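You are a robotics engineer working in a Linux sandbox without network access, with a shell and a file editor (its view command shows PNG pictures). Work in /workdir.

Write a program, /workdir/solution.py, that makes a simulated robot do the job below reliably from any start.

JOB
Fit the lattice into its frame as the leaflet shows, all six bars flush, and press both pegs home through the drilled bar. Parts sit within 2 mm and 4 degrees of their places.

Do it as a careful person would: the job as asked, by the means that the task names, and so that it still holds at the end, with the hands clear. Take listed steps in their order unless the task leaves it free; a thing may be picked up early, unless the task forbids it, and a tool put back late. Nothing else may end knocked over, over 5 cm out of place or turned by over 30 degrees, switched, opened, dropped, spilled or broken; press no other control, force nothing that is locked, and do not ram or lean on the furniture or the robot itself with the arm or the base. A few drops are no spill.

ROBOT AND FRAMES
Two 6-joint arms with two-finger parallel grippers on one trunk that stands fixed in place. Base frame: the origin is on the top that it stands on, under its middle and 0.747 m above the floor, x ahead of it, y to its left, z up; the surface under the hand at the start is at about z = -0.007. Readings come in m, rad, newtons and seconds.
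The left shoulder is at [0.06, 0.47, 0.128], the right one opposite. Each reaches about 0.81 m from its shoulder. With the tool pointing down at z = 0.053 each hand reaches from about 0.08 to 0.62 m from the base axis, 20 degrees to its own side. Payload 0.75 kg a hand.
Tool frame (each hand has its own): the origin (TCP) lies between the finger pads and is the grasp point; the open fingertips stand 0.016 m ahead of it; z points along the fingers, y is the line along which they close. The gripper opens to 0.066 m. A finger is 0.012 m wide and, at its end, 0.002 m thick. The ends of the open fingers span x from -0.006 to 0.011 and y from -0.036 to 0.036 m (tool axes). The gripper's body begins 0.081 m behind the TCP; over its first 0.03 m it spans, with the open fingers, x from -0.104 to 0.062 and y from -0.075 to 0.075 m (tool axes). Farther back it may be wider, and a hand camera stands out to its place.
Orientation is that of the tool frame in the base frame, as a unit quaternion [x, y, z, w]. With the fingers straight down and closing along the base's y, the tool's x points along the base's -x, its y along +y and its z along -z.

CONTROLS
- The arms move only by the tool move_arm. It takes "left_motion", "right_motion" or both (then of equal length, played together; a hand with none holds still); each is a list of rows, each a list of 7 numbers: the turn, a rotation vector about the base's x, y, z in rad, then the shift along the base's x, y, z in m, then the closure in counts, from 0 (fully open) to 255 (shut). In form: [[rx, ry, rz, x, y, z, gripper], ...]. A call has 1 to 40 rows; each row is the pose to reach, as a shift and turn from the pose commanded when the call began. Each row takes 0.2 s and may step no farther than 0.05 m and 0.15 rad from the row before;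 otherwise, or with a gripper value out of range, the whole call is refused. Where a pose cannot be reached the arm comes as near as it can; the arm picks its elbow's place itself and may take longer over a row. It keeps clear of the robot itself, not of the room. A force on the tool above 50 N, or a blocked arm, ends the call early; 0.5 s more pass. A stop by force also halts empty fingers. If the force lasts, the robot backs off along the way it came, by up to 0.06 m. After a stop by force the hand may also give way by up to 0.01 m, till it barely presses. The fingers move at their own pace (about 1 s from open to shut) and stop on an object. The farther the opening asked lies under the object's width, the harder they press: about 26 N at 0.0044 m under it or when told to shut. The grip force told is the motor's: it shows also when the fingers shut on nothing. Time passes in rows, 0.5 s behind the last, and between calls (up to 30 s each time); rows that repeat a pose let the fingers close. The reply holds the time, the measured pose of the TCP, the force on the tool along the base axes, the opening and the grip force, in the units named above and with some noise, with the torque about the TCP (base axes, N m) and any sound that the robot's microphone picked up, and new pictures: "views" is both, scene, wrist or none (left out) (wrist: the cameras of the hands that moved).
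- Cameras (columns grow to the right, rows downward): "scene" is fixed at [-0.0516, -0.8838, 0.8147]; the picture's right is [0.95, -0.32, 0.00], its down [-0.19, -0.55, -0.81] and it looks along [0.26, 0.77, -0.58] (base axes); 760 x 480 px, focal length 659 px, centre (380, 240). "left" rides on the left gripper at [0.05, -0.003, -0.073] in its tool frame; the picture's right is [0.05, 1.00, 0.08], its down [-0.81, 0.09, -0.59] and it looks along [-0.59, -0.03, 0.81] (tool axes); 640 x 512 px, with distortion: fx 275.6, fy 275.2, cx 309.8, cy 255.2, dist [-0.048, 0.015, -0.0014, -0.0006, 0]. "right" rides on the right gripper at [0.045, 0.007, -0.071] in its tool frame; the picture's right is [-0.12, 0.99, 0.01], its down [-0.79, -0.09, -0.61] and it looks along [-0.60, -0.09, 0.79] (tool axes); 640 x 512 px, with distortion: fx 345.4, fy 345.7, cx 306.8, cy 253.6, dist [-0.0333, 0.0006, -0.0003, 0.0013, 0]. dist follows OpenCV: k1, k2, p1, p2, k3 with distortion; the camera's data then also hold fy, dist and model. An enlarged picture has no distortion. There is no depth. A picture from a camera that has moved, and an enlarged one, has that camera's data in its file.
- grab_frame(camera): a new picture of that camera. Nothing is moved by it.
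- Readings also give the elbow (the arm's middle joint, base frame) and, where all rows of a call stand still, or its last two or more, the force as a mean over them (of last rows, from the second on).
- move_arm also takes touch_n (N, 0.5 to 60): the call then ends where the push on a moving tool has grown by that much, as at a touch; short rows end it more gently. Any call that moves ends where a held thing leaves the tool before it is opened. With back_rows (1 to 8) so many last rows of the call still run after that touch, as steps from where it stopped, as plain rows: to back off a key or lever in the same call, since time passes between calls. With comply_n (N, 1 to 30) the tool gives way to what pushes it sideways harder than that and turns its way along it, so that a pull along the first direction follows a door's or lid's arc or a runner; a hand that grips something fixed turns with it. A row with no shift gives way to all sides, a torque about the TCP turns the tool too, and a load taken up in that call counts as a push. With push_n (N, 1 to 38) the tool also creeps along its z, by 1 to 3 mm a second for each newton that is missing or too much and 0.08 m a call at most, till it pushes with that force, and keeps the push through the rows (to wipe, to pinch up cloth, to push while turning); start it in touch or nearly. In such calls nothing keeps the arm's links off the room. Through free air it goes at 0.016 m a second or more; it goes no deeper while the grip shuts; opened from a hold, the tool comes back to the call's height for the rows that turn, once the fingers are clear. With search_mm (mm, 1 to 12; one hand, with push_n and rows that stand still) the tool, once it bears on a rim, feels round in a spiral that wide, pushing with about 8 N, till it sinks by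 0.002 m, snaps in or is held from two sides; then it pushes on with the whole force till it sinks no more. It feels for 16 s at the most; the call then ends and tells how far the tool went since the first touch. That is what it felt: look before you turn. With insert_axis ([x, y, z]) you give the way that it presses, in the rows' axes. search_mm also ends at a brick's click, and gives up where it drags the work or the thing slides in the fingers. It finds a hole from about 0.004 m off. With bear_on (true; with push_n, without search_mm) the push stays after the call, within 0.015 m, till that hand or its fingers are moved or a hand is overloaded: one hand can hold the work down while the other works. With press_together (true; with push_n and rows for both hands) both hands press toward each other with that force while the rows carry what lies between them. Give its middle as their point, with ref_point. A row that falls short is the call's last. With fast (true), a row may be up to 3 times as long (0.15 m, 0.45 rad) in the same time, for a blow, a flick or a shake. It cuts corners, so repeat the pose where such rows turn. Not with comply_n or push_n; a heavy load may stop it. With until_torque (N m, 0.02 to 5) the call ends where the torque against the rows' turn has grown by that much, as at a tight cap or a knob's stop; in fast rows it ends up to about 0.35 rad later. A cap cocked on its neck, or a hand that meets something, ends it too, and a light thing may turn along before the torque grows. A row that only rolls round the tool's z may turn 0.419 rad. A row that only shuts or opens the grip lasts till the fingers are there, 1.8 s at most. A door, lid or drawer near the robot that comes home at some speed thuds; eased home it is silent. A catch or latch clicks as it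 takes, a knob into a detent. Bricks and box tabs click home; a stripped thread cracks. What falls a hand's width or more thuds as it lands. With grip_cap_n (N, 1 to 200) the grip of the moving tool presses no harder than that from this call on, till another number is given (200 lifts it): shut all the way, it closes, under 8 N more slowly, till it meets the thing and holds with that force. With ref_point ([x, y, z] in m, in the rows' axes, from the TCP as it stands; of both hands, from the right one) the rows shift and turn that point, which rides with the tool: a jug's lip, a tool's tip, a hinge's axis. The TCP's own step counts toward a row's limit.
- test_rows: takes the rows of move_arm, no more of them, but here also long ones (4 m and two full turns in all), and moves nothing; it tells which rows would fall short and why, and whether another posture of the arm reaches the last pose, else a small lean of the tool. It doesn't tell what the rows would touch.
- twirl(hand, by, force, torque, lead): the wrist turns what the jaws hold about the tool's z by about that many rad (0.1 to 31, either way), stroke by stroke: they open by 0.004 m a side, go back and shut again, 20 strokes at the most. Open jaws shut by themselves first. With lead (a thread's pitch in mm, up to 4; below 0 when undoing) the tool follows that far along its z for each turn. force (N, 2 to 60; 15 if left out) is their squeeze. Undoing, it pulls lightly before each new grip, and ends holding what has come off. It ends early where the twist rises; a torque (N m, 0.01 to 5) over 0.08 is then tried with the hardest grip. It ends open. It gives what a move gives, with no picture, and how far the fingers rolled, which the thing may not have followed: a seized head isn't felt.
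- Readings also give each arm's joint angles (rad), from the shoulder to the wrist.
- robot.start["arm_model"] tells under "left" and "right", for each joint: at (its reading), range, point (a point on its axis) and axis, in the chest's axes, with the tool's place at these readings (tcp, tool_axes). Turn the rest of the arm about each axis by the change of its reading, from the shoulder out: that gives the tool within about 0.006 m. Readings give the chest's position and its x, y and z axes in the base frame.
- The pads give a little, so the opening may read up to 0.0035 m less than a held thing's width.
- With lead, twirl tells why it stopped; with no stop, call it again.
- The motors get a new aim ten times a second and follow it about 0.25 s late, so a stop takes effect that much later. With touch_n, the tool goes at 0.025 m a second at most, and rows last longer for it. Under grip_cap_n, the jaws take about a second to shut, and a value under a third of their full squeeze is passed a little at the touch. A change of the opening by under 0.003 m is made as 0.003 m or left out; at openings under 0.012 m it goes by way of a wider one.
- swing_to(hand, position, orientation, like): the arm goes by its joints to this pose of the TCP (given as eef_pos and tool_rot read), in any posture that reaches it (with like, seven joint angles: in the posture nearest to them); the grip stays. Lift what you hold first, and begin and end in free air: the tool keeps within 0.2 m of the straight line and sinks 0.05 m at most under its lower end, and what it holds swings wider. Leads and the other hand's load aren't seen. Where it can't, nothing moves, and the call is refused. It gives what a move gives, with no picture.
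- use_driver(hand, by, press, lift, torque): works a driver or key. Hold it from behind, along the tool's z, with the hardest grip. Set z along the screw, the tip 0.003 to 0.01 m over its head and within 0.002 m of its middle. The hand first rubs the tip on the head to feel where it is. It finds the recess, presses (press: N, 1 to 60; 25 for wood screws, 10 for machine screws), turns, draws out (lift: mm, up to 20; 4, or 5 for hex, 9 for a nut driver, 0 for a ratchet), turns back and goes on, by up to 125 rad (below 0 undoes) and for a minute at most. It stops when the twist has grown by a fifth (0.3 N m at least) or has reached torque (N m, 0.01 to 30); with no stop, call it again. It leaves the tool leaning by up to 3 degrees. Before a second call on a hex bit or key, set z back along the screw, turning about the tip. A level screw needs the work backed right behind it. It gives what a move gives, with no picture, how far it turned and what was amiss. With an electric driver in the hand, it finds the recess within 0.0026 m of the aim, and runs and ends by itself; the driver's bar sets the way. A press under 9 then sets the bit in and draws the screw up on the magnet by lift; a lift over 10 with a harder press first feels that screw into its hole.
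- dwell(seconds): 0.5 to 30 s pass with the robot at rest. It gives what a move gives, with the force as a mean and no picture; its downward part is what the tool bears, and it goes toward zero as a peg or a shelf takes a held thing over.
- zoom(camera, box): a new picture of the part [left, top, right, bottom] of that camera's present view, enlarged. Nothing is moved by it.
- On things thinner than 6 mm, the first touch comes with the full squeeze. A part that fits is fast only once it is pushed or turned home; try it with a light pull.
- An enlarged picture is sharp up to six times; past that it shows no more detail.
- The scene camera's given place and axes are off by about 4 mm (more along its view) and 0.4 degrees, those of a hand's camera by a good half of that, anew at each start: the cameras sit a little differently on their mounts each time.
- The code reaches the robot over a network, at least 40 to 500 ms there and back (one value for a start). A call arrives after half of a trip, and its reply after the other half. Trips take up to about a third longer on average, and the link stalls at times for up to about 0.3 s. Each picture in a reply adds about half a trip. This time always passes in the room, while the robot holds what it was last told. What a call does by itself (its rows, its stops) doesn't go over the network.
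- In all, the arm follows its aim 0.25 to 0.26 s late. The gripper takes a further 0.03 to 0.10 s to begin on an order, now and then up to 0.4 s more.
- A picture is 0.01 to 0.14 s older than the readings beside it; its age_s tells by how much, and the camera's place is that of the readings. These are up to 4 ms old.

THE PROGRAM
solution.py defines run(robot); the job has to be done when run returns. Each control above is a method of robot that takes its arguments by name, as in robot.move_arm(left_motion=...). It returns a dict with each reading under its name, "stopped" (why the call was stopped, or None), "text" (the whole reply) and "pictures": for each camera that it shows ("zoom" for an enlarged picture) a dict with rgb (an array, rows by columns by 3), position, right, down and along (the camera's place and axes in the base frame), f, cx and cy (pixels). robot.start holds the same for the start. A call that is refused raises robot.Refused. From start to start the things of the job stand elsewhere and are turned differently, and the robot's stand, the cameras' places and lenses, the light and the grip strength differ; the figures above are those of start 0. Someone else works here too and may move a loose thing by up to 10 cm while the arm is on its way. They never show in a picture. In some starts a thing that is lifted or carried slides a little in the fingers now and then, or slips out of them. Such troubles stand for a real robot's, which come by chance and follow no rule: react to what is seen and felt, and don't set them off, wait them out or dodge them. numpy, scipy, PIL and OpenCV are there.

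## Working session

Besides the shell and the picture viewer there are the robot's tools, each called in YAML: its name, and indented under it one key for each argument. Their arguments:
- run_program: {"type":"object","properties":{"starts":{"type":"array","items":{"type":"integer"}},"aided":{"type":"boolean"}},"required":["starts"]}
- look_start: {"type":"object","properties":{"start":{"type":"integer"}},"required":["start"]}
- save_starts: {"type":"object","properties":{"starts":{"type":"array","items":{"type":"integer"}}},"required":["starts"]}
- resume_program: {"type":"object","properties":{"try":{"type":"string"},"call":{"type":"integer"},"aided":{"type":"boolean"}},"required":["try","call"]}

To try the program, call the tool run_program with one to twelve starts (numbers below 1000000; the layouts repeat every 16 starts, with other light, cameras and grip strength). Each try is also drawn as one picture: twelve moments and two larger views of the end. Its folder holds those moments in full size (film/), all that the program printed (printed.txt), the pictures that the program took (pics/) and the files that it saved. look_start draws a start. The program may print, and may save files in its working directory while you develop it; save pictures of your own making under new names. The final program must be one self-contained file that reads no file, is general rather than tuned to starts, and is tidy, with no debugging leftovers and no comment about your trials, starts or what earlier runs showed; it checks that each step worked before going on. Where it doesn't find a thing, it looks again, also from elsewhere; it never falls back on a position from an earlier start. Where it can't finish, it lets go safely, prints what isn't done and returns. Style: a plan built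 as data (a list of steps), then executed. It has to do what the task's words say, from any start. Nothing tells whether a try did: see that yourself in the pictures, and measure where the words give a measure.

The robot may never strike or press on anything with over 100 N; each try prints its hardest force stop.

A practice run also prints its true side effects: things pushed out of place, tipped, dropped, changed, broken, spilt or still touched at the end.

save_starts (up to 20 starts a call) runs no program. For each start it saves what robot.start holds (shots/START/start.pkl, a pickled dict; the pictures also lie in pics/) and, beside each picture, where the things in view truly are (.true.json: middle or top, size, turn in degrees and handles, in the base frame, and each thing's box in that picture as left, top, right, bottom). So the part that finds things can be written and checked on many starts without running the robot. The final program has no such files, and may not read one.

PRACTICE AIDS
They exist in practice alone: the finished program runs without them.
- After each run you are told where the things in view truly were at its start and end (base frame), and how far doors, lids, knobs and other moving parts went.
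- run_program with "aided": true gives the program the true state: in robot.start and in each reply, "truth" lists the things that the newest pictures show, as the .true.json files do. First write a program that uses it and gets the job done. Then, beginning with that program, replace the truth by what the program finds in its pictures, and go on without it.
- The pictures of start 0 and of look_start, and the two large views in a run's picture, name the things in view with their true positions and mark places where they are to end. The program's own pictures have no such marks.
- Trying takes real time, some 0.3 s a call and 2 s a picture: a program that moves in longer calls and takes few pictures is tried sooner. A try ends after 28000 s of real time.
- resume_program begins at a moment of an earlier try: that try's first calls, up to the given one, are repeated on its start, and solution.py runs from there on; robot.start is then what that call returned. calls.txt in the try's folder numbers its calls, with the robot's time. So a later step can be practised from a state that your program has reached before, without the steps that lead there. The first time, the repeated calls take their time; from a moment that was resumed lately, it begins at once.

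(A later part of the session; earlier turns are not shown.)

```bash
cd /workdir && cat src/e_job.py
```

```text
# ---------------------------------------------------------------- the work

CARRY_HEIGHT = 0.066
JAW_ROOM = 0.007  # between a bar and each open finger
LEANS = np.radians([-16, -8, 0, 8, 16, 23, 30, 36])
PASSING_LEANS = LEANS[LEANS > 0.2]  # these leave room for the other hand
ENDS = (np.eye(4), flat(0, 0, 0, np.pi))
QUARTER = pose(turn([-np.pi / 2, 0, 0]))  # from an upturned bar's axes to a toppled one's, and on to an upright one's
SMOOTH = ('brown', 'drilled', UPTURNED + 'pale')  # no notch on their top shows a shift along them
PLAY_ALONG = {kind: 0.0001 if kind in SMOOTH else 0.004 for kind in NAMES}
IN_HAND = {kind: (play, 0.001, 0.002, 0.002, 0.06, 0.006) for kind, play in PLAY_ALONG.items()}
IN_HAND['peg'] = (0.0015, 0.0015, 0.002, 0.04, 0.03, 0.001)
SEATED = 0.0065  # an end of a held bar that stands no higher than this is in its notch
SLIPS = sorted(itertools.product(range(-1, 5), range(-5, 6)), key=lambda slip: abs(slip[0]) + abs(slip[1]))
PAD, PAD_TIP = np.array([[0.002, 0, 0.008], [0.002, 0, 0.016]])  # where a bar and a peg are held, in the tool's frame
Load = namedtuple('Load', 'arm kind source hold')
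HAND_OUTLINE = np.array([[x, s * y, z] for s in (-1, 0, 1) for x, y, z in (
    (0, 0.036, 0.016), (0.035, 0.082, -0.08), (-0.035, 0.082, -0.08), (0, 0.082, -0.08), (0.064, 0.012, -0.07),
    (-0.104, 0.025, -0.1), (-0.104, 0.025, -0.15), (0.035, 0.035, -0.22), (-0.035, 0.035, -0.22))])


class Job:
    """The steps of the job. Each raises Trouble where its check fails."""

    def __init__(self, robot):
        self.arms = [Arm(robot, 'left'), Arm(robot, 'right')]
        self.bench = self.load = None
        self.out, self.tried, self.looks = list(self.arms), [], 0

    # ---- getting about

    def ahead(self):
        """The frame's pose, turned so that its x axis points away from the robot."""
        return flat(*self.bench.frame[:3, 3], wrap(yaw_of(self.bench.frame), np.pi / 2))

    def crowding(self, arm, T, leaflet=True):
        """A cost for the hand coming near its arm's foot, the mast, or the leaflet that leans behind the frame."""
        points = apply(T, HAND_OUTLINE)
        x, y, z = points.T
        room = [(points - arm.shoulder) @ unit((T[:3, 3] - arm.shoulder) * [1, 1, 0]) - 0.05 + (z > 0.18),
                np.hypot(x + 0.25 * np.maximum(z - 0.08, 0), y) - np.interp(z, (0.05, 0.12), (0.05, 0.025))]
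        if leaflet:
            x, y, z = apply(inv(self.ahead()), points).T
            room.append(np.maximum.reduce([self.bench.side / 2 + 0.04 + 0.45 * z - x, np.abs(y) - 0.3, z - 0.27]))
        return (max(0, 0.04 - np.min(room)) / 0.015) ** 2

    def travel(self, arm, goal, look=False):
        """Takes the hand to a goal, high over the parts and crossing on the robot's side."""
        here, way = arm.tool, []
        z = max(0.12, min(here[2, 3], goal[2, 3]))
        if here[2, 3] < z - 0.01 and norm(gap(goal, here)[:2]) > 0.05:
            way.append(shifted(here, -here[:3, 2] * (z - here[2, 3])))
        if abs(goal[1, 3] - here[1, 3]) > 0.15 and goal[0, 3] > max(here[0, 3], 0.25) + 0.05:
            way.append(pose(goal[:3, :3], [max(here[0, 3], 0.25), goal[1, 3], max(z, goal[2, 3])]))
        return arm.go(*way, goal, look=look)

    def engage(self, arm):
        """Parks every arm but this one."""
        for other in self.out:
            if other is not arm:
                self.travel(other, pose(hand_turn(-0.5 * other.sign), [0.26, 0.44 * other.sign, 0.24]))
        self.out = [arm] if arm else []

    def viewpoint(self, arm, target, distance, yaw):
        """A comfortable pose from which the camera looks down on the target."""
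        def option(lean):
            x, y, _ = unit((target - arm.shoulder) * [1, 1, 0])
            R = turn(np.array([y, -x, 0]) * lean) @ hand_turn(yaw, -0.35)
            return pose(R, target - R @ apply(arm.lens, distance * unit(np.array([0, -0.15, 1]))))
        return option(min(np.arange(0.1, 0.8, 0.05), key=lambda lean: arm.strain(option(lean)) + 3 * lean))

    def look_at(self, arm, T, yaw, distance=0.29):
        self.engage(arm)
        self.load, arm.jaws = None, FULL_OPENING
        return self.travel(arm, self.viewpoint(arm, T[:3, 3], distance, yaw), look=True)

    # ---- looking

    def scan(self, arm):
        """Pictures of this arm's half of the table, from the outside inward, each time from a new line."""
        self.engage(arm)
        arm.jaws = FULL_OPENING
        dx, dy = ((0, 0), (0.035, -0.04), (-0.025, 0.04))[self.looks % 3]
        stations = [pose(hand_turn(-arm.sign * np.pi / 2, lean), [0.27 + dx, arm.sign * (y + dy * (lean == 0)), 0.3])
                    for y, lean in ((0.62, 0), (0.48, 0), (0.35, 0), (0.22, 0), (0.13, 0.15))]
        return [self.travel(arm, T, look=True) for T in stations]

    def survey(self):
        """Finds the frame, calibrates both arms on it and finds the parts."""
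        overview, sightings, frame = [], [], None
        for arm in self.arms:
            views = self.scan(arm)
            overview += views
            fits = [(view, *spot_frame(view)) for view in views[2:]]
            best = max((found for _, found, _ in fits), key=merit)
            if frame is None and best.support < 0.8:
                raise Trouble('the frame is not seen')
            frame = flat(*best.pose[:2, 3], 0.005, yaw_of(best.pose)) if frame is None else frame
            for yaw, distance in ((2.2, 0.3), (1.5, 0.27), (0.8, 0.34), (0.1, 0.3)):
                view = arm.go(self.viewpoint(arm, frame[:3, 3], distance, -arm.sign * yaw), look=True)
                fits.append((view, *spot_frame(view)))
            say('sightings', np.round([f[1].support for f in fits], 2))
            fits = [(view, found, side) for view, found, side in fits if found.support > 0.8]
            if len(fits) < 4:
                raise Trouble(f'the {arm.name} camera does not see the frame well')
            for view, found, side in fits:
                quarters = np.round((yaw_of(frame) - yaw_of(found.pose)) / (np.pi / 2))
                seen = inv(view.pose) @ found.pose @ flat(0, 0, 0, quarters * np.pi / 2)
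                sightings.append((view, pose(seen[:3, :3], seen[:3, 3] / side), found.cov))
        frame, side = calibrate(self.arms, sightings, frame, 0.24)
        close = [view for view, _, _ in sightings]
        for view in overview + close:
            view.pose = view.arm.camera(view.joints)[0]
        say('side', round(side, 4), [(a.bias, a.mount) for a in self.arms], frame)
        self.bench = Bench(frame, side, close)
        self.bench.take_stock(overview)

    # ---- taking and leaving

    def grasp(self, arm, kind, T, hold, width_play=0.0035):
        """Goes down on a part from close above and grips it. Gives the hold as it turned out.

        The fingers shut even where one is held up on a neighbour, which draws the part away from that.
        """
        arm.go(T @ hold @ flat(0, 0, -0.018), step=0.006)
        for near_enough in (0.003, 0.004, 0.005):
            arm.go(T @ hold, step=0.006)
            say('grasp', gap(arm.tool, T @ hold) * 1e3)
            arrived = norm(gap(arm.tool, T @ hold)[:3]) < near_enough
            if arrived:
                break
        arm.grip(0)
        say('width', round(arm.opening * 1e3, 1))
        if not arrived or abs(arm.opening + 0.001 - 2 * self.bench.shapes[kind].half[1]) > width_play:
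            raise Trouble(f'the hand has no proper grip on the {NAMES[kind]}')
        x, _, z = apply(inv(T), arm.tool[:3, 3])
        return pose(hold[:3, :3], [x, 0, z])

    def in_hand(self, others=(), enough=0.92):
        """The tool's pose on the held part, from the arm's latest picture.

        The part may have slid or pivoted: ever larger slips are tried, till one has enough support.
        """
        arm, kind, _, hold = self.load
        reach, pad = (0.003, PAD_TIP) if kind == 'peg' else (0.006, PAD)
        best, best_rating = None, -1
        for slide, pivot in SLIPS:
            guess = arm.tool @ about(pad, [0, 0.08 * pivot, 0]) @ inv(hold) @ flat(0, 0, 0.004 * slide)
            found = fit(self.bench.shapes[kind], guess, [arm.view], IN_HAND[kind], others, reach, tinted=False)
            rating = found.support * (1 - 2 * (abs(slide) + abs(pivot)) / max(found.count, 1))
            if rating > best_rating:
                best, best_rating = found, rating
            if best.support > enough:
                break
        say('held', best, arm.tool @ inv(hold))
        if arm.opening < 0.003 or best_rating < (0.3 if kind == 'peg' else 0.55):
            raise Trouble(f'the {NAMES[kind]} is not seen in the hand')
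        if best_rating >= 0.55:
            self.load = self.load._replace(hold=inv(best.pose) @ arm.tool)
        return self.load.hold

    def let_go(self, arm):
        arm.go(raised(arm.tool, 0.0005), touching=True)
        arm.grip(min(arm.opening + 0.011, FULL_OPENING))
        arm.go(raised(arm.tool, 0.04), step=0.01)

    def put_down(self, T):
        arm, _, _, hold = self.load
        here = arm.tool @ inv(hold)
        arm.go(flat(*here[:2, 3], T[2, 3] + CARRY_HEIGHT, yaw_of(here)) @ hold, step=0.01, touching=True)
        arm.go(*[S @ hold for S in self.bar_route(T, here)[-2::-1]], step=0.02)
        for z in (0.035, 0.02, 0.013):
            arm.go(arm.steer(raised(T, z) @ hold, T[:3, 3]), step=0.005)
        arm.go(arm.steer(T @ hold, T[:3, 3]), step=0.003, push=2)
        self.let_go(arm)

    # ---- bars

    def bar_hold(self, lean):
        """The tool's pose on a bar: near its middle, but clear of the bar that crosses there."""
        bench = self.bench
        return pose(hand_turn(0, lean), [-0.085 * bench.side - 0.012 * np.sin(lean), 0, bench.height / 2 + 0.001])

    def side_hold(self, lean):
        """The tool's pose on a toppled bar: so far from its middle that the other hand has room."""
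        return pose(hand_turn(0, lean), [-0.17 * self.bench.side, 0, WIDTH * self.bench.side / 2 + 0.005])

    def bar_route(self, A, B):
        """A bar's poses between two places: drawn back from the leaflet, and round the arm's foot."""
        ahead, half = self.ahead(), self.bench.side / 2
        A, B = raised(A, CARRY_HEIGHT), raised(B, CARRY_HEIGHT)
        x, y, _ = A[:3, 3]
        lane = min(x, ahead[0, 3] - 0.01 - max(0, np.tan(yaw_of(ahead)) * (y - ahead[1, 3])))
        by_foot = abs(y) > 0.37
        lane = max(lane, 0.16 + half) if by_foot else lane
        along = A[:3, 0] / A[0, 0] if abs(A[0, 0]) > 0.8 else np.array([1.0, 0, 0])
        back = shifted(A, along * (lane - x))
        return [A, back] + [shifted(back, [0, np.sign(y) * 0.36 - back[1, 3], 0])] * int(by_foot) + [B]

    def plan_bar(self, T, goal):
        """The easiest way to take a bar from T to the goal: (cost, arm, hold, T, goal), ends chosen."""
        options = []
        for arm, lean, a, b in itertools.product(self.arms, LEANS, ENDS, ENDS):
            hold = self.bar_hold(lean)
            first, last = T @ a @ hold, goal @ b @ hold
            cost = 3 * lean ** 2 + abs(lean) + 0.3 * abs(sum(arm.bearings(first)) - sum(arm.bearings(last)))
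            cost += max(arm.strain(S @ hold) for S in self.bar_route(T @ a, goal @ b))
            cost += self.crowding(arm, last) + 2 * self.crowding(arm, first, leaflet=False)
            cost += self.bench.tightness('pale', first)
            options.append((cost, arm, hold, T @ a, goal @ b))
        return cheapest(options)

    def approach_bar(self, arm, kind, T, hold):
        """Measures a bar from above, then from just over its grip. Gives its pose."""
        def checked(found):
            say('bar', found, T)
            if merit(found) < least or norm(gap(found.pose, T)[:3]) > 0.03 or bench.is_fixed(found.pose):
                raise Trouble(f'the {NAMES[kind]} is not where it was')
            return flat(*found.pose[:3, 3], yaw_of(found.pose)) if spread is ON_TABLE else found.pose

        bench, shape, others = self.bench, self.bench.shapes[kind], self.bench.surroundings(T)
        spread, least = (ASKEW, 0.65) if bench.is_askew(T) else (ON_TABLE, 0.75)
        for _ in range(2):
            whole = self.look_at(arm, T, yaw_of(T @ hold))
            T = checked(fit_along(shape, T, [whole], spread, others, STRAY))
            seen = bench.sort_of(T, [whole]) if kind in BARS else kind
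            if seen != kind:
                bench.mistaken.append(Part(seen, T))
                raise Trouble(f'that is not a {NAMES[kind]}')
            arm.jaws = 2 * (shape.half[1] + JAW_ROOM)
            close = arm.go(T @ hold @ flat(0, 0, -0.038), step=0.02, look=True)
            T = checked(fit(shape, T, [close], (PLAY_ALONG[kind], *spread[1:]), others, tinted=False))
            if not bench.seems_shifted(kind, T, close):
                break
        return T

    def pick_bar(self, arm, kind, T, hold):
        """Grips a bar and lifts it. Gives its pose and the hold.

        Beside a near neighbour the hand keeps to one side, so that its fingertip enters the gap between the two.
        """
        T = self.approach_bar(arm, kind, T, hold)
        rooms = self.bench.finger_room(kind, T @ hold)
        T = T @ flat(0, np.clip(JAW_ROOM + 0.001 - rooms / 2, 0, JAW_ROOM - 0.0015) @ [1, -1], 0)
        say('room', rooms * 1e3)
        self.load = Load(arm, kind, T, self.grasp(arm, kind, T, hold))
        arm.go(raised(T, 0.03) @ self.load.hold, step=0.01)
        return T, self.load.hold

    def push_bar(self, arm, stages):
        """Takes the hand through these poses and pushes the bar down. Gives the bar's pose as then seen."""
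        arm.go(*stages, step=0.002, push=9, look=True)
        T = arm.tool @ inv(self.in_hand([(self.bench.panel(), self.bench.frame)]))
        say('ends', self.bench.proud(T) * 1e3)
        return T

    def sweep_bar(self, arm, T, seat):
        """With one end of the bar in, slides the other to and fro on its rail, so that it finds its notch."""
        level = self.bench.frame @ seat
        level = level @ flat(apply(inv(level), T[:3, 3])[0], 0, 0)
        pivot = min(self.bench.ends(T), key=lambda end: end[2])
        say('sweep')
        swings = [about(pivot, [0, 0, angle]) for angle in (0, 0.04, -0.04, 0)]
        return self.push_bar(arm, [swing @ level @ self.load.hold for swing in swings])

    def seat_bar(self, arm, kind, seat):
        """Lowers one end into its notch, slides its shoulder against the rail and lets the other end down."""
        def tipped(end, pitch, slide, z):
            corner = np.array([end * (0.5 - LAP) * bench.side, 0, -height / 2])
            return bench.frame @ seat @ flat(end * slide, 0, z) @ about(corner, [0, end * pitch, 0]) @ hold

        def cost(end):
            drift = end * (bench.frame[:3, 3] - bench.origin) @ (bench.frame @ seat)[:3, 0]
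            return min(arm.strain(tipped(end, pitch, 0, height)), 9) + 60 * drift + 2 * tried.count(end)

        bench, height, tried, first_hold = self.bench, self.bench.height, [], self.load.hold
< truncated lines 279-368 >
...elf.bench.shapes[kind]
        source = raised(source, shape.half[2] - self.bench.shapes[held].half[2])
        meeting = self.meeting_place([(giver, inv(change) @ grip), (taker, hold)])
        giver.go(meeting @ inv(change) @ grip, step=0.02, look=True)
        T = giver.tool @ inv(self.in_hand()) @ change
        self.out, taker.jaws = [giver, taker], 0.045
        try:
            for distance, spread in zip((0.09, 0.04), IN_OTHER_HAND):
                view = taker.go(T @ hold @ flat(0, 0, -distance), look=True)
                found = max((fit(shape, T @ flat(0, y, 0), [view], spread, reach=0.008, tinted=False)
                             for y in (0, -0.006, 0.006)), key=merit)
                say('bar', found, T)
                if merit(found) < 0.6:
                    raise Trouble(f'the {NAMES[kind]} is not seen in the other hand')
                T = found.pose
            self.load = Load(taker, kind, source, self.grasp(taker, kind, T, hold))
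        finally:
            idle = giver if self.load.arm is taker else taker
            idle.grip(0.045)
            idle.go(idle.tool @ flat(0, 0, -0.08), step=0.015)
            self.engage(self.load.arm)

    def plan_fallen_bar(self, state, T, goal):
        """The easiest way to right a bar and take it to the goal: (cost, picker, grip, end, fitter, hold, goal)."""
        picks, fits = [], []
        for arm, lean, end in itertools.product(self.arms, PASSING_LEANS, ENDS):
            hold = self.bar_hold(lean)
            grip = end @ (hold if state == UPTURNED else self.side_hold(lean))
            cost = self.effort(arm, T @ grip) + self.bench.tightness(state + 'pale', T @ grip)
            picks.append((cost + lean, arm, grip, end))
            fits.append((self.effort(arm, goal @ end @ hold) + lean, arm, hold, goal @ end))
        return cheapest((first[0] + last[0], *first[1:], *last[1:]) for first, last in itertools.product(picks, fits)
                        if (first[1] is last[1]) == (state == UPTURNED))

    def fetch_fallen_bar(self, state, kind, T, goal):
        """Like fetch_bar, for a bar on another face. Each pass from hand to hand rights it by a quarter turn.

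        Where the last hand cannot reach the goal, it stands the bar on a free spot.
        """
        cost, picker, grip, end, fitter, hold, target = self.plan_fallen_bar(state, T, goal)
        spots = self.bench.free_spots() if cost == np.inf else []
        if spots:
            cost, picker, grip, end, fitter, hold, target = cheapest(self.plan_fallen_bar(state, T, S) for S in spots)
        say('plan', state, picker.name, round(cost, 2), np.degrees(np.arcsin(hold[0, 2])).round(), len(spots))
        if cost == np.inf:
            raise Trouble(f'the {NAMES[state + kind]} is out of reach')
        T, grip = self.pick_bar(picker, state + kind, T, grip)
        way = self.bar_route(T, target)[:-1]
        picker.go(*[S @ grip for S in way + [raised(way[-1], 0.05)]], step=0.02)
        if state == UPTURNED:
            self.hand_over(TOPPLED + kind, ENDS[1] @ QUARTER, end @ self.side_hold(PASSING_LEANS[0]))
        self.hand_over(kind, QUARTER @ end @ ENDS[1], hold)
        fitter.go(*[raised(target, z * CARRY_HEIGHT) @ self.load.hold for z in (2, 1)], step=0.02, look=True)
        if not spots:
            return target
        self.put_down(target)
        return self.fetch_bar(kind, target, goal)

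    def fit_bar(self, kind, count):
        """Fits a bar of this kind, so that count of them are in."""
        def urgency(part):
            """Fallen bars come first, then the leftmost; but last those that have often been tried."""
            tries = sum(norm(gap(part.pose, S)[:3]) < 0.015 for S in self.tried)
            return part.pose[1, 3] - 2 * bench.stands(*part) - 4 * (tries // 3)

        bench = self.bench
        if bench.count(kind) >= count:
            return
        part = max(bench.stock(kind), key=urgency)
        state, T = part.kind.removesuffix(kind), part.pose
        self.tried.append(T)
        bench.take(T)
        if bench.is_leaning(T):
            self.lay_flat(*part)
            raise Trouble(f'the {NAMES[kind]} had to be laid flat first')
        side = {TOPPLED: -T[1, 3], UPTURNED: T[1, 3]}.get(state, 1)
        place = max(bench.open_places(kind), key=lambda p: side * bench.goal(p)[1, 3])
        goal = bench.goal(place)
        goal = self.fetch_fallen_bar(state, kind, T, goal) if state else self.fetch_bar(kind, T, goal)
        arm = self.load.arm
        self.seat_bar(arm, kind, inv(bench.frame) @ goal)
        self.let_go(arm)
        if not any(bench.confirm(place, self.look_at(arm, bench.frame, -arm.sign * yaw)) for yaw in (1.4, 0.5, 2.2)):
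            raise Trouble(f'the {NAMES[kind]} is not flush')

    # ---- pegs

    def peg_hold(self, lean):
        """The tool's pose on a peg: so near its top that the fingertips still clear the bar when it is home."""
        return pose(hand_turn(0, lean), [0, 0, self.bench.shapes['peg'].half[2] - 0.004]) @ flat(-0.002, 0, -0.015)

    def turn_round(self, arm, T, hold):
        """A peg can be held from any side: (cost, T turned to the easiest side)."""
        bearing = np.arctan2(*(T[:3, 3] - arm.shoulder)[1::-1])
        ways = [(flat(*T[:3, 3], bearing + a), a) for a in np.radians(np.arange(-135, 136, 15))]
        return cheapest((arm.strain(raised(S, 0.03) @ hold) + self.crowding(arm, S @ hold) + 0.1 * a * a, S)
                        for S, a in ways)

    def plan_peg(self, T, goal):
        options = []
        for arm, lean in itertools.product(self.arms, np.radians([2, 10, 18, 26, 33, 40])):
            hold = self.peg_hold(lean)
            (one, first), (two, last) = self.turn_round(arm, T, hold), self.turn_round(arm, goal, hold)
            options.append((one + two + 3 * (lean - 0.2) ** 2, arm, hold, first, last))
        return cheapest(options)

    def pick_peg(self, arm, T, hold):
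        """Measures a peg in its block, twice, and draws it out. Gives its pose and the hold."""
        def checked(block, view):
            say('block', block, bench.block[0][1])
            guess = bench.move_block(block.pose) @ T
            peg = bench.fit_peg(guess, view, block.pose, reach=0.002, tinted=False)
            say('peg', peg, guess)
            if block.support < 0.7 or view is not whole and peg.support < 0.5:
                raise Trouble('the peg is not where it was')
            return flat(*peg.pose[:3, 3], yaw_of(T))

        bench, shape = self.bench, self.bench.shapes['block']
        whole = self.look_at(arm, bench.block[0][1], yaw_of(T), 0.2)
        T = checked(fit_along(shape, bench.block[0][1], [whole], ON_TABLE), whole)
        arm.jaws = 0.022
        close = arm.go(T @ hold @ flat(0, 0, -0.03), step=0.02, look=True)
        T = checked(fit(shape, bench.block[0][1], [close], ON_TABLE, tinted=False), close)
        self.load = Load(arm, 'peg', T, self.grasp(arm, 'peg', T, hold))
        bench.take(T)
        arm.go(raised(T, 0.03) @ self.load.hold, step=0.005, touching=True)
        return T, self.load.hold

    def enter_hole(self, arm, seat):
        """Brings the held peg's foot over its hole and pushes it in till it is fast."""
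        def foot():
            return apply(arm.tool @ inv(hold), [0, 0, -half]) - mouth

        bench, half = self.bench, self.bench.shapes['peg'].half[2]
        offsets = 0.0015 * np.array([(0, 0), (0, 0), (1, 0), (-1, 0), (0, 1), (0, -1), (2, 0), (-2, 0)])
        for misses, offset in enumerate(offsets):
            arm.go(raised(bench.frame @ seat, bench.height + 0.02) @ self.load.hold, step=0.005, look=True)
            hold = self.in_hand(enough=0.92 if misses else 0.6)
            bench.follow_frame(arm.view)
            over = bench.frame @ seat @ flat(*offset, bench.height)
            mouth = apply(over, [0, 0, -half])
            for z in (0.008, 0.005, 0.003, 0.002, 0.0015, 0.001):
                arm.go(arm.steer(raised(over, z) @ hold, mouth), step=0.0015)
                say('over', foot() * 1e3)
                if z <= 0.003 and norm(foot()[:2]) < 0.0007:
                    break
            arm.go(arm.steer(raised(over, -0.008) @ hold, mouth), step=0.001, touching=True)
            say('in', foot() * 1e3, arm.force)
            if foot()[2] < -0.004:
                arm.go(arm.steer(raised(over, 0.006 - bench.height) @ hold, mouth), step=0.002, push=4)
                say('sunk', foot() * 1e3, arm.force)
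                if foot()[2] < -0.01:
                    return arm.press(36, lambda: arm.heard_snap or foot()[2] < -bench.height - 0.004)
            arm.go(raised(arm.tool, 0.02), step=0.003, touching=True)
        raise Trouble('the peg does not go in')

    def set_peg(self, count):
        """Stands a peg in a hole of the drilled bar, so that count of them are in."""
        bench = self.bench
        if bench.count('peg') >= count:
            return
        place = max(bench.open_places('peg'), key=lambda p: norm(bench.goal(p)[:3, 3] - self.arms[0].shoulder))
        cost, arm, hold, T, goal = cheapest(self.plan_peg(part.pose, bench.goal(place)) for part in bench.stock('peg'))
        say('plan', 'peg', arm.name, round(cost, 2), np.degrees(np.arccos(-hold[2, 2])).round(), np.degrees([yaw_of(T), yaw_of(goal)]))
        if cost == np.inf:
            raise Trouble('the peg is out of reach')
        T, hold = self.pick_peg(arm, T, hold)
        for listener in self.arms:
            listener.heard_snap = False
        seat = inv(bench.frame) @ goal
        bench.follow_frame(arm.go(raised(T, 0.05) @ hold, raised(goal, CARRY_HEIGHT) @ hold, step=0.02, look=True))
        self.in_hand(enough=0.6)
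        self.enter_hole(arm, seat)
        self.let_go(arm)
        bench.filled.append(place)

    def press_peg(self, count):
        """Presses the latest peg with the shut fingertips, harder and harder, till it snaps home."""
        def snapped():
            return any(arm.heard_snap for arm in self.arms)

        self.set_peg(count)
        bench, place, options = self.bench, self.bench.filled[-1], []
        top = bench.shapes['peg'].half * [0, 0, 1]
        for arm, lean in itertools.product(self.arms, LEANS):
            hold = pose(hand_turn(0, lean), top) @ flat(-0.002, 0, -SHUT_FINGERTIP)
            cost, T = self.turn_round(arm, bench.goal(place), hold)
            options.append((cost + 3 * abs(lean) + 0.4 * (arm not in self.out), arm, inv(bench.frame) @ T @ hold))
        cost, arm, home = cheapest(options)
        say('plan', 'press', arm.name, round(cost, 2), np.degrees(np.arccos(-home[2, 2])).round())
        self.engage(arm)
        arm.jaws = 0
        bench.follow_frame(self.travel(arm, raised(bench.frame @ home, 0.06), look=True))
        if bench.gapes(place, arm.view):
            bench.filled.remove(place)
            raise Trouble('the peg is no longer in its hole')
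        off = bench.peg_top(place, arm.view) - apply(bench.goal(place), top)
        bench.follow_frame(arm.go(raised(bench.frame @ home, 0.03), step=0.01, look=True))
        T = bench.frame @ home
        for z in (0.012, 0.008, 0.005, 0.004, 0.003):
            arm.go(arm.steer(raised(shifted(T, off), z), T[:3, 3]), step=0.002)
            say('above', gap(arm.tool, shifted(T, off)) * 1e3)
            if z <= 0.005 and norm(gap(arm.tool, shifted(T, off))[:2]) < 0.001:
                break
        with contextlib.suppress(Trouble):
            arm.go(arm.steer(shifted(T, off * [0.7, 0.7, 0]), T[:3, 3]), step=0.002, push=3)
            arm.press(44, lambda: snapped() or gap(arm.tool, T)[2] < -0.005)
            if snapped() and arm.force[2] < 18:
                arm.bear_down(6)
        rise = gap(arm.tool, T)[2]
        say('pressed', np.array([0, 0, rise]) * 1e3, arm.force, snapped())
        arm.go(raised(arm.tool, 0.04), step=0.008, touching=True)
        if not snapped() or rise > 0.008:
            raise Trouble('the peg is not home')

    # ---- ending

    def inspect(self):
        """Looks the finished panel over."""
        arm = self.arms[self.looks % 2]
        self.bench.follow_frame(self.look_at(arm, self.bench.frame, -arm.sign * 1.4))
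        for place in self.bench.filled:
            if place.kind != 'peg' and not self.bench.is_flush(place, arm.view):
                raise Trouble(f'a {NAMES[place.kind]} does not look flush')

    def free_hands(self):
        """Puts back what a hand holds, and lifts the hands clear."""
        if self.load and self.load.arm.holds():
            with contextlib.suppress(Trouble):
                self.put_down(self.load.source)
        for arm in self.out:
            if arm.tool[2, 3] < 0.09:
                self.let_go(arm)

    def start_over(self):
        """Frees the hands and looks at the whole table again, twice if a bar is missing."""
        self.free_hands()
        for strict in (True, False):
            self.looks += 1
            if self.bench:
                self.bench.take_stock([view for arm in self.arms for view in self.scan(arm)], strict)
            if not (self.bench and self.bench.missing(BARS)):
                break

    def withdraw(self):
        self.free_hands()
        self.engage(None)


# ---------------------------------------------------------------- the plan

Step = namedtuple('Step', 'title action arguments', defaults=[()])
PLAN = [
    Step('find the frame and the parts', Job.survey),
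    Step('fit the first pale bar', Job.fit_bar, ('pale', 1)),
    Step('fit the second pale bar', Job.fit_bar, ('pale', 2)),
    Step('fit the third pale bar', Job.fit_bar, ('pale', 3)),
    Step('fit the first brown bar', Job.fit_bar, ('brown', 1)),
    Step('fit the second brown bar', Job.fit_bar, ('brown', 2)),
    Step('fit the drilled bar', Job.fit_bar, ('drilled', 1)),
    Step('set the first peg', Job.set_peg, (1,)),
    Step('press the first peg home', Job.press_peg, (1,)),
    Step('set the second peg', Job.set_peg, (2,)),
    Step('press the second peg home', Job.press_peg, (2,)),
    Step('check that all bars are flush', Job.inspect),
]
LAST_STEP = Step('take the hands away', Job.withdraw)
ATTEMPTS = 7


def carry_out(robot, job, step):
    """Tries a step till its checks pass. Tells whether they did."""
    for attempt in range(ATTEMPTS):
        try:
            if attempt and step is not LAST_STEP:
                job.start_over()
            step.action(job, *step.arguments)
            return True
        except (Trouble, robot.Refused) as trouble:
            say('TROUBLE', trouble)
            print(f'Trying to {step.title}: {trouble}')
    return False


def run(robot):
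    job = Job(robot)
    left_over = list(itertools.dropwhile(lambda step: carry_out(robot, job, step), PLAN))
    if not carry_out(robot, job, LAST_STEP):
        left_over.append(LAST_STEP)
    say('NOT' if left_over else 'DONE')
    print('Not done: ' + '; '.join(step.title for step in left_over) if left_over else 'All steps are done.')
```

```bash
cd /workdir && sed -n 275,372p src/e_job.py
```

```text
            drift = end * (bench.frame[:3, 3] - bench.origin) @ (bench.frame @ seat)[:3, 0]
            return min(arm.strain(tipped(end, pitch, 0, height)), 9) + 60 * drift + 2 * tried.count(end)

        bench, height, tried, first_hold = self.bench, self.bench.height, [], self.load.hold
        pitch, slide = (0.12, 0.003) if kind == 'pale' else (0.2, 0.0045)
        for _ in range(6):
            hold = self.in_hand()
            bench.follow_frame(arm.view, [(bench.shapes[kind], arm.tool @ inv(hold))])
            end, low = min((-1, 1), key=cost), height / 2 - 0.007
            arm.go(tipped(end, pitch, -slide, height + 0.014), step=0.008)
            for z in (0.007, 0.004, 0.003, 0.002):
                over = tipped(end, pitch, -slide, height + z)
                trim = arm.steer(over, (over @ inv(hold))[:3, 3]) @ inv(over)
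                arm.go(trim @ over, step=0.003)
                aside = apply(inv(bench.frame @ seat), bench.ends(arm.tool @ inv(hold)))[:, 1]
                say('over', end, aside * 1e3, gap(arm.tool, over) * 1e3)
                if z < 0.005 and np.abs(aside).max() < 0.0005:
                    break
            stages = [(pitch, -slide, low), (0.62 * pitch, 0.7 * slide, low - 0.0005),
                      (0, slide, low - 0.0015), (0, slide, 0)]
            T = self.push_bar(arm, [trim @ tipped(end, *stage) for stage in stages])
            if bench.proud(T).min() < SEATED < bench.proud(T).max():
                T = self.sweep_bar(arm, T, seat)
            if bench.proud(T).max() < SEATED:
                return
            tried.append(end)
            slide += 0.001
            if first_hold[2, 3] - self.load.hold[2, 3] > 0.005:
                say('regrasp')
                self.let_go(arm)
                self.load = self.load._replace(hold=self.grasp(arm, kind, T, first_hold))
            arm.go(raised(arm.tool, height), step=0.006, touching=True)
            arm.go(raised(bench.frame @ seat, CARRY_HEIGHT) @ self.load.hold, step=0.012, look=True)
        raise Trouble(f'the {NAMES[kind]} does not go in')

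    def pass_on(self, kind, T, goal, direct):
        """Lays a bar down nearer to the frame, where another has lain, if that makes its way easier."""
        options = []
        for spot in self.bench.free_spots():
            first = self.plan_bar(T, spot)
            options.append((first[0] + self.plan_bar(spot, goal)[0], *first[1:]))
        cost, arm, hold, start, spot = cheapest(options or [[np.inf] * 5])
        say('relay', round(direct, 1), round(cost, 1))
        if cost + 2 >= direct:
            return T
        self.pick_bar(arm, kind, start, hold)
        self.put_down(spot)
        return spot

    def lay_flat(self, kind, T):
        """Takes a bar that leans on something to a free spot, where it tips onto one of its faces."""
        options = [self.plan_bar(unrolled(T), spot) for spot in self.bench.free_spots()]
        cost, arm, hold, level, spot = cheapest(options or [[np.inf] * 5])
        say('plan', 'leaning', round(cost, 2))
        if cost == np.inf:
            raise Trouble(f'there is no room to lay the {NAMES[kind]} down')
        level = unrolled(self.approach_bar(arm, kind, T, inv(T) @ level @ hold) @ inv(T) @ level)
        self.load = Load(arm, kind, spot, self.grasp(arm, kind, level, raised(hold, -0.003), width_play=0.012))
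        self.put_down(spot)

    def fetch_bar(self, kind, T, goal):
        """Picks an upright bar and carries it over its goal. Gives the goal, turned as the bar is."""
        cost, arm, hold, T, goal = self.plan_bar(T, goal)
        if cost > 5:
            cost, arm, hold, T, goal = self.plan_bar(self.pass_on(kind, T, goal, cost), goal)
        say('plan', kind, arm.name, round(cost, 2), np.degrees(np.arcsin(hold[0, 2])).round(), np.degrees([yaw_of(T), yaw_of(goal)]))
        if cost == np.inf:
            raise Trouble(f'the {NAMES[kind]} is out of reach')
        T, hold = self.pick_bar(arm, kind, T, hold)
        arm.go(*[S @ hold for S in self.bar_route(T, goal)], step=0.02, look=True)
        return goal

    def effort(self, arm, T):
        return arm.strain(T) + self.crowding(arm, T)

    def meeting_place(self, grips):
        """Where two hands best hold a bar together. grips are their (arm, hold) pairs."""
        way = grips[0][0].sign * np.sign(grips[0][1][0, 3])
        options, yaws, rolls = [], way * np.radians([55, 90, 125]), np.radians([-55, -35, 35, 55])
        for x, y, yaw, roll in itertools.product((0.21, 0.25, 0.29), (-0.06, 0, 0.06), yaws, rolls):
            T = flat(x, y, 0.15, yaw) @ pose(turn([roll, 0, 0]))
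            if all((T @ hold)[2, 2] < -0.3 for _, hold in grips):
                options.append((sum(self.effort(arm, T @ hold @ flat(0, 0, -back))
                                    for arm, hold in grips for back in (0, 0.09)), T))
        cost, T = cheapest(options)
        say('meet', round(cost, 2), T[:3, 3], np.degrees(Rotation.from_matrix(T[:3, :3]).as_euler('xyz')))
        if cost == np.inf:
            raise Trouble('the hands cannot meet')
        return T

    def hand_over(self, kind, change, hold):
        """Passes the held bar to the other hand. That takes it as this kind, whose axes differ by change."""
        giver, held, source, grip = self.load
        taker, shape = self.arms[giver is self.arms[0]], self.bench.shapes[kind]
        source = raised(source, shape.half[2] - self.bench.shapes[held].half[2])
        meeting = self.meeting_place([(giver, inv(change) @ grip), (taker, hold)])
        giver.go(meeting @ inv(change) @ grip, step=0.02, look=True)
        T = giver.tool @ inv(self.in_hand()) @ change
```

```bash
cd /workdir && cat src/d_bench.py
```

```text
# ---------------------------------------------------------------- what is where

# How far a pose may be off: along, across and up in m, then roll, pitch and yaw in rad.
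ON_TABLE = (0.005, 0.004, 0.003, 0.005, 0.005, 0.03)
ASKEW = (0.005, 0.004, 0.006, 0.12, 0.06, 0.03)
IN_OTHER_HAND = (0.004, 0.008, 0.008, 0.02, 0.06, 0.06), (0.001, 0.004, 0.006, 0.01, 0.06, 0.03)  # at each of two looks
IN_BLOCK = (0.0005, 0.0005, 0.0005, 0.01, 0.01, 0.01)
ANYHOW = (0.02, 0.02, 0.02, 0.06, 0.06, 0.06)
STRAY = 0.1  # how far someone else may move a loose part
LINES = {'pale': (-1, 0, 1), 'brown': (-1, 1), 'drilled': (0,), 'peg': (-1, 1)}
Part = namedtuple('Part', 'kind pose')
Place = namedtuple('Place', 'kind line')


class Assembly:
    """Shapes that move as one: (shape, pose within the whole) pairs."""

    def __init__(self, members):
        self.members = members

    def edges(self, T, view):
        return [np.concatenate(x) for x in zip(*[shape.edges(T @ at, view) for shape, at in self.members])]

    def hides(self, T, view, points):
        return np.any([shape.hides(T @ at, view, points) for shape, at in self.members], axis=0)


def spot_frame(view):
    """The frame in a picture from an uncalibrated camera: its fit, and the side that it seems to have."""
    chart = Chart([view], 0.017, (-0.02, -0.38), (0.58, 0.42))
    shapes = [make_shape('frame', side) for side in np.arange(0.19, 0.285, 0.01)]
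    found = best_first((*chart.matches(shape, 1, span=90)[0], shape) for shape in shapes)
    return max(((fit(shape, T, [view], ANYHOW, reach=0.008), 2 * shape.half[0]) for _, T, shape in found[:3]),
               key=lambda pair: pair[0].support)


class Bench:
    """The frame (its x axis through the two holes), the places filled so far, and the loose parts."""

    def __init__(self, frame, side, views):
        self.side, self.height = side, HEIGHT * side
        self.shapes = {kind: make_shape(kind, side) for kind in NAMES}
        self.filled, self.loose, self.block, self.vacated, self.mistaken = [], [], [], [], []
        floors = [[x * side, 0, (HEIGHT / 2 - UPPER_CUT) * side] for x in (-HOLE_AT, HOLE_AT)]
        ways = [frame, frame @ flat(0, 0, 0, np.pi / 2)]
        holes = [sum(darkness(views, p, PEG_RADIUS * side, (self.shapes['frame'], T)) for p in apply(T, floors))
                 for T in ways]
        say('holes', np.round(holes, 2))
        if abs(holes[0] - holes[1]) < 0.2:
            raise Trouble("the frame's holes are not seen")
        self.frame, self.origin, self.kit_ys = ways[np.argmax(holes)], frame[:3, 3], [frame[1, 3]]
        table = list(itertools.product(*[np.linspace(-0.25, 0.25, 5) * side] * 2, [-self.height / 2]))
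        self.cast = {arm: np.mean([brownness(apply(frame, points), [view for view in views if view.arm is arm])
                                   for points in (table, self.shapes['frame'].top_points)])
                     for arm in {view.arm for view in views}}

    def seat(self, place):
        """Where the part of a place belongs, within the frame."""
        if place.kind == 'peg':
            return flat(place.line * HOLE_AT * self.side, 0, (PEG_LENGTH - HEIGHT) / 2 * self.side)
        return flat(0, 0, 0, np.pi / 2 * (place.kind == 'pale')) @ flat(0, place.line * SPACING * self.side, 0)

    def goal(self, place):
        return self.frame @ self.seat(place)

    def open_places(self, kind):
        return [Place(kind, line) for line in LINES[kind] if (kind, line) not in self.filled]

    def count(self, kind):
        return sum(place.kind == kind for place in self.filled)

    def stock(self, kind):
        """The loose parts of a kind, whichever way up."""
        parts = [part for part in self.loose if kind in part.kind]
        if not parts:
            raise Trouble(f'no loose {NAMES[kind]} is seen')
        return parts

    def take(self, T):
        """Strikes the part at T off the loose ones."""
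        part = min(self.loose, key=lambda part: norm(gap(part.pose, T)[:3]))
        self.loose = [other for other in self.loose if other is not part]
        self.mistaken = [other for other in self.mistaken if norm(gap(other.pose, T)[:3]) > 0.02]
        self.vacated += [T] * self.stands(part.kind, T)

    def room(self, points):
        """How far these points keep from the frame, the block and the loose parts."""
        things = [(self.shapes['frame'], self.frame)] + self.block + [(self.shapes[p.kind], p.pose) for p in self.loose]
        return min((np.abs(apply(inv(T), points)) - shape.half).max(-1).min() for shape, T in things)

    def finger_room(self, kind, tool):
        """The room on either side of a bar, where a hand at this pose grips it."""
        half = self.shapes[kind].half[1]
        return np.array([self.room(apply(raised(tool, -0.002), [0, y, 0])) for y in (-half, half)])

    def tightness(self, kind, tool):
        """A cost for a grip that leaves a finger little room."""
        return np.clip((0.01 - self.finger_room(kind, tool).min()) / 0.003, 0, 3)

    def free_spots(self):
        """Where bars have lain and there is still room for one, with the fingers."""
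        return [T for T in self.vacated if self.room(np.linspace(*self.ends(T), 20)) > 0.018]

    def ends(self, T):
        return apply(T, np.outer((-0.5, 0.5), [self.side, 0, 0]))

    def proud(self, T):
        """How far the two ends of a bar at T stand above the frame."""
        return apply(inv(self.frame), self.ends(T))[:, 2]

    def is_leaning(self, T):
        return abs(roll_of(T)) > 0.3

    def is_askew(self, T):
        """Whether a bar at T rests on something else than the table."""
        return self.proud(T).max() > 0.007 or abs(roll_of(T)) > 0.1

    def stands(self, kind, T):
        """Whether this is a bar that stands upright on the table."""
        return kind in BARS and not self.is_askew(T)

    def is_flush(self, place, view):
        found = fit(self.shapes[place.kind], self.goal(place), [view], (0.002, 0.0003, 0.005, 0.002, 0.05, 0.002),
                    [(self.panel(), self.frame)])
        say('CHECK', found, self.goal(place))
        return found.support > 0.55 and self.proud(found.pose).max() < 0.002

    def confirm(self, place, view):
        """Notes a place as filled, if the view shows its bar flush. Tells whether it does."""
        self.filled.append(place)
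        with contextlib.suppress(Trouble):
            self.follow_frame(view)
            if self.is_flush(place, view):
                return True
        self.filled.pop()
        return False

    def peg_top(self, place, view):
        """The top of the peg that stands in a hole. It may stand high, and lean."""
        shape, home = self.shapes['peg'], self.goal(place)
        top, toward = shape.half * [0, 0, 1], unit((view.pose[:3, 3] - home[:3, 3]) * [1, 1, 0])
        guesses = [raised(about(apply(home, -top), lean * toward) @ home, rise)
                   for rise in np.linspace(0, 0.016, 5) for lean in (0, -0.07, 0.07, -0.14, 0.14)]
        found = max((fit(shape, T, [view], (0.0005, 0.0005, 0.002, 0.03, 0.03, 0.001), [(self.panel(), self.frame)],
                         reach=0.002, tinted=False) for T in guesses), key=lambda f: f.support * f.count ** 0.3)
        say('peg', found, home)
        return apply(found.pose if found.support > 0.65 else raised(home, 0.01), top)

    def gapes(self, place, view):
        """Whether a peg's hole shows black and empty."""
        mouth = apply(self.frame, [place.line * HOLE_AT * self.side, 0, self.height / 2])
        say('dark', round(darkness([view], mouth, HOLE_RADIUS * self.side), 2))
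        return darkness([view], mouth, HOLE_RADIUS * self.side) > 0.77

    def panel(self):
        bars = [(self.shapes[p.kind], self.seat(p)) for p in self.filled if p.kind != 'peg']
        return Assembly([(self.shapes['frame'], np.eye(4))] + bars)

    def surroundings(self, T):
        """What may cover a part that lies at T."""
        near = [p for p in self.loose if p.kind != 'peg' and 0.015 < norm(gap(p.pose, T)[:3]) < self.side]
        return [(self.panel(), self.frame)] + self.block + [(self.shapes[p.kind], p.pose) for p in near]

    def seems_shifted(self, kind, T, view):
        """Whether a bar fits the view better somewhere else along its length."""
        merits = [merit(fit(self.shapes[kind], S, [view], ON_TABLE, reach=0.002, tinted=False))
                  for S in lengthwise(T, STRAY)]
        say('shifted', round(max(merits[5:]) - max(merits[:3]), 2))
        return max(merits[5:]) > max(merits[:3]) + 0.015

    def follow_frame(self, view, held=()):
        """Measures the frame anew, as it slides a little whenever something is pressed into it."""
        panel = self.panel()
        found = fit(panel, self.frame, [view], (0.004, 0.004, 0.003, 0.004, 0.004, 0.02),
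                    [(panel, self.frame), *held], reach=0.008)
        say('frame', found, self.frame)
        if merit(found) < 0.56:
            raise Trouble('the frame is not where it was')
        self.frame = found.pose

    def find_frame(self, chart, views):
        """Looks for the frame all over the table, in case it has been moved."""
        (_, T), = chart.matches(self.shapes['frame'], 1, span=90)
        T = flat(*T[:3, 3], yaw_of(self.frame) + wrap(yaw_of(T) - yaw_of(self.frame), np.pi / 2))
        found = max((fit(self.panel(), guess, self.best_views(self.shapes['frame'], guess, views), ON_TABLE,
                         [(self.panel(), guess)], reach=0.008) for guess in (self.frame, T)), key=merit)
        say('refound', found, self.frame)
        if merit(found) < 0.6:
            raise Trouble('the frame is not seen')
        self.frame = flat(*found.pose[:3, 3], yaw_of(found.pose))

    def best_views(self, shape, T, views):
        def remoteness(view):
            return norm(view.pose[:3, 3] - T[:3, 3]) - view.shows(view.project(apply(T, shape.rim[0]))).mean()
        return sorted(views, key=remoteness)[:2]

    def runs_along(self, T, lines):
        """Whether a bar at T is the same as one at any of these poses."""
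        return any((np.abs(apply(inv(S), self.ends(T)))[:, :2] < (self.side, 0.012)).all() for S in lines)

    def is_over_frame(self, T):
        return np.abs(apply(inv(self.frame), T[:3, 3])).max() < self.side / 2

    def is_fixed(self, T):
        """Whether what seems to be a loose bar at T is a rail, or a bar that is in."""
        empty = [self.goal(place) for kind in BARS for place in self.open_places(kind)]
        return self.is_over_frame(T) and self.proud(T).max() < 0.65 * self.height and not self.runs_along(T, empty)

    def is_new(self, T):
        return not self.is_fixed(T) and not self.runs_along(T, [part.pose for part in self.loose])

    def search(self, shape, chart, views, count):
        """The likeliest places of a thing of this shape that stands on the table, as (rating, pose) pairs."""
        rough = []
        for score, T in chart.matches(shape, 20):
            if score > 0.45 and not self.is_over_frame(T):
                fits = [(fit(shape, T, [view], ON_TABLE), view) for view in self.best_views(shape, T, views)]
                found, view = max(fits, key=lambda pair: merit(pair[0]))
                rough.append((score + found.support / 2, score, found.pose, view))
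        fine = [(score, fit_along(shape, T, [view], ON_TABLE)) for _, score, T, view in best_first(rough)[:count]]
        return [(score + found.support / 2, found.pose) for score, found in fine]

    def postures(self, shape, lift):
        """How a fallen bar may lie beneath the face that it shows: (pose from that of a flat one, spread) pairs."""
        options = [(np.eye(4), ASKEW if lift else ON_TABLE)]
        options += [(pose(turn([0, pitch, 0])), ASKEW) for pitch in (-0.15, 0.15) if lift]
        return options + [(about(shape.half * [0, 0, 1], [roll, 0, 0]), ASKEW) for roll in (-0.55, 0.55) if not lift]

    def search_fallen(self, kind, views):
        """Like search, for a bar that may lie on any face or on other parts: (rating, pose, state) triples."""
        rough = []
        for state, lift in itertools.product(STATES, (0, 0.5, 1)):
            shape = self.shapes[state + kind]
            chart = self.chart(views, 2 * shape.half[2] + lift * self.height, self.kit_ys)
            for score, T in chart.matches(shape, 20, 360 if state == TOPPLED else 180):
                if score > 0.3 and min(self.kit_ys) - STRAY < T[1, 3] < max(self.kit_ys) + STRAY and self.is_new(T):
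                    pair = self.best_views(shape, T, views)
                    found, spread = max(((fit(shape, T @ posture, pair, spread, reach=0.006), spread)
                                         for posture, spread in self.postures(shape, lift)), key=lambda f: merit(f[0]))
                    if self.is_new(found.pose):
                        rough.append((merit(found) + score / 2, score, found.pose, pair, spread, state))
        fine = [(score, fit_along(self.shapes[state + kind], T, pair, spread, span=0.05), state)
                for _, score, T, pair, spread, state in best_first(rough)[:10]]
        return [(merit(found) + score / 2, found.pose, state) for score, found, state in fine]

    def way_up(self, kind, T, views):
        """The state of a bar that stands on edge: upright or upturned."""
        pair = self.best_views(self.shapes[kind], T, views)
        merits = [merit(fit_along(self.shapes[state + kind], T, pair, ON_TABLE)) for state in ('', UPTURNED)]
        say('way', kind, np.array(merits))
        return UPTURNED if merits[1] > merits[0] + 0.1 else ''

    def sort_of(self, T, views):
        """Tells the bars apart: by their colour against that of the frame and the table, and by their holes."""
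        shape = self.shapes['brown']
        view = self.best_views(shape, T, views)[0]
        if brownness(apply(T, shape.top_points), [view]) < self.cast[view.arm] + 0.045:
            return 'pale'
        holes = sum(max(darkness(views, apply(T, [x * self.side + shift, 0, self.height / 2]), HOLE_RADIUS * self.side)
                        for shift in np.linspace(-0.006, 0.006, 7)) for x in (-HOLE_AT, HOLE_AT))
        say('holes', round(holes, 2))
        return 'drilled' if holes > 0.45 else 'brown'

    def chart(self, views, height, ys=(-0.5, 0.56)):
        """The table round these values of y, charted at this height above it."""
        z = self.frame[2, 3] - self.height / 2 + height
        return Chart(views, z, (-0.1, min(ys) - 0.22), (0.7, max(ys) + 0.22))

    def take_stock(self, views, strict=True):
        """Finds the frame and the loose parts in pictures of the whole table, the plainest to see first."""
        chart, standing = self.chart(views, self.height), {}
        self.find_frame(chart, views)
        self.loose, self.block = [], []
        for kinds in filter(self.missing, (BARS[:1], BARS[1:])):
            found = self.search(self.shapes[kinds[0]], chart, views, len(self.missing(kinds)) + 3)
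            standing[kinds] = [(rating, T, '') for rating, T in found]
            self.note_bars(kinds, standing[kinds], views, 1.1)
        self.kit_ys += [part.pose[1, 3] for part in self.loose]
        for kinds in filter(self.missing, standing):
            self.note_bars(kinds, self.search_fallen(kinds[0], views), views, 1.05 if strict else 1.0)
            self.note_bars(kinds, standing[kinds], views, 1.05)
        self.find_pegs(chart, views)

    def missing(self, kinds):
        """One entry for each bar of these kinds that is neither fitted nor found."""
        return [kind for kind in kinds
                for _ in range(len(self.open_places(kind)) - sum(kind in part.kind for part in self.loose))]

    def note_bars(self, kinds, candidates, views, least):
        """Notes the best rated of the candidates as the missing bars of these kinds."""
        for rating, T, state in best_first(candidates):
            missing = self.missing(kinds)
            if not missing or rating < least - 0.15 or not self.is_new(T):
                continue
            say('candidate', state + kinds[0], round(rating, 2), T[:3, 3], round(yaw_of(T), 2), self.proud(T) * 1e3, round(roll_of(T), 2))
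            known = [part.kind for part in self.mistaken if norm(gap(part.pose, T)[:3]) < 0.02]
            kind = known[-1] if known else self.sort_of(T, views)
            if kind in kinds and rating > least:
                kind = kind if kind in missing else missing[0]
                state = state if state == TOPPLED else self.way_up(kind, T, views)
                seated = [place for place in self.open_places(kind)
                          if norm(gap(self.goal(place), T)[:3]) < 0.003 and self.proud(T).max() < 0.002]
                self.filled += seated
                self.loose += [] if seated else [Part(state + kind, T)]

    def find_pegs(self, chart, views):
        """Notes the block and its pegs. Only a slanting view tells a peg from an empty hole."""
        block, options = self.shapes['block'], []
        z = PEG_FOOT + PEG_LENGTH / 2 - BLOCK[2] / 2
        slots = [flat(x * self.side, 0, z * self.side) for x in (-PEG_AT, PEG_AT)]
        for rating, T in self.search(block, chart, views, 3):
            support = np.zeros(2)
            for view in views:
                if 0.5 < unit(view.pose[:3, 3] - T[:3, 3])[2] < 0.92:
                    seen = fit(block, T, [view], ON_TABLE).pose
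                    support = np.maximum(support, [self.fit_peg(seen @ slot, view, seen).support for slot in slots])
            options.append((rating + support.max() / 2, T, support))
            say('candidate', 'block', round(rating, 2), T[:3, 3], support)
        if options:
            _, T, support = best_first(options)[0]
            self.block = [(block, T)]
            self.loose += [Part('peg', T @ slot) for slot, seen in zip(slots, support) if seen > 0.65]

    def fit_peg(self, T, view, block, reach=0.001, tinted=True):
        return fit(self.shapes['peg'], T, [view], IN_BLOCK, [(self.shapes['block'], block)], reach, tinted)

    def move_block(self, T):
        """Notes a new pose of the block, with its pegs. Gives the motion."""
        (shape, old), = self.block
        motion = T @ inv(old)
        self.block = [(shape, T)]
        self.loose = [Part('peg', motion @ part.pose) if part.kind == 'peg' else part for part in self.loose]
        return motion
```

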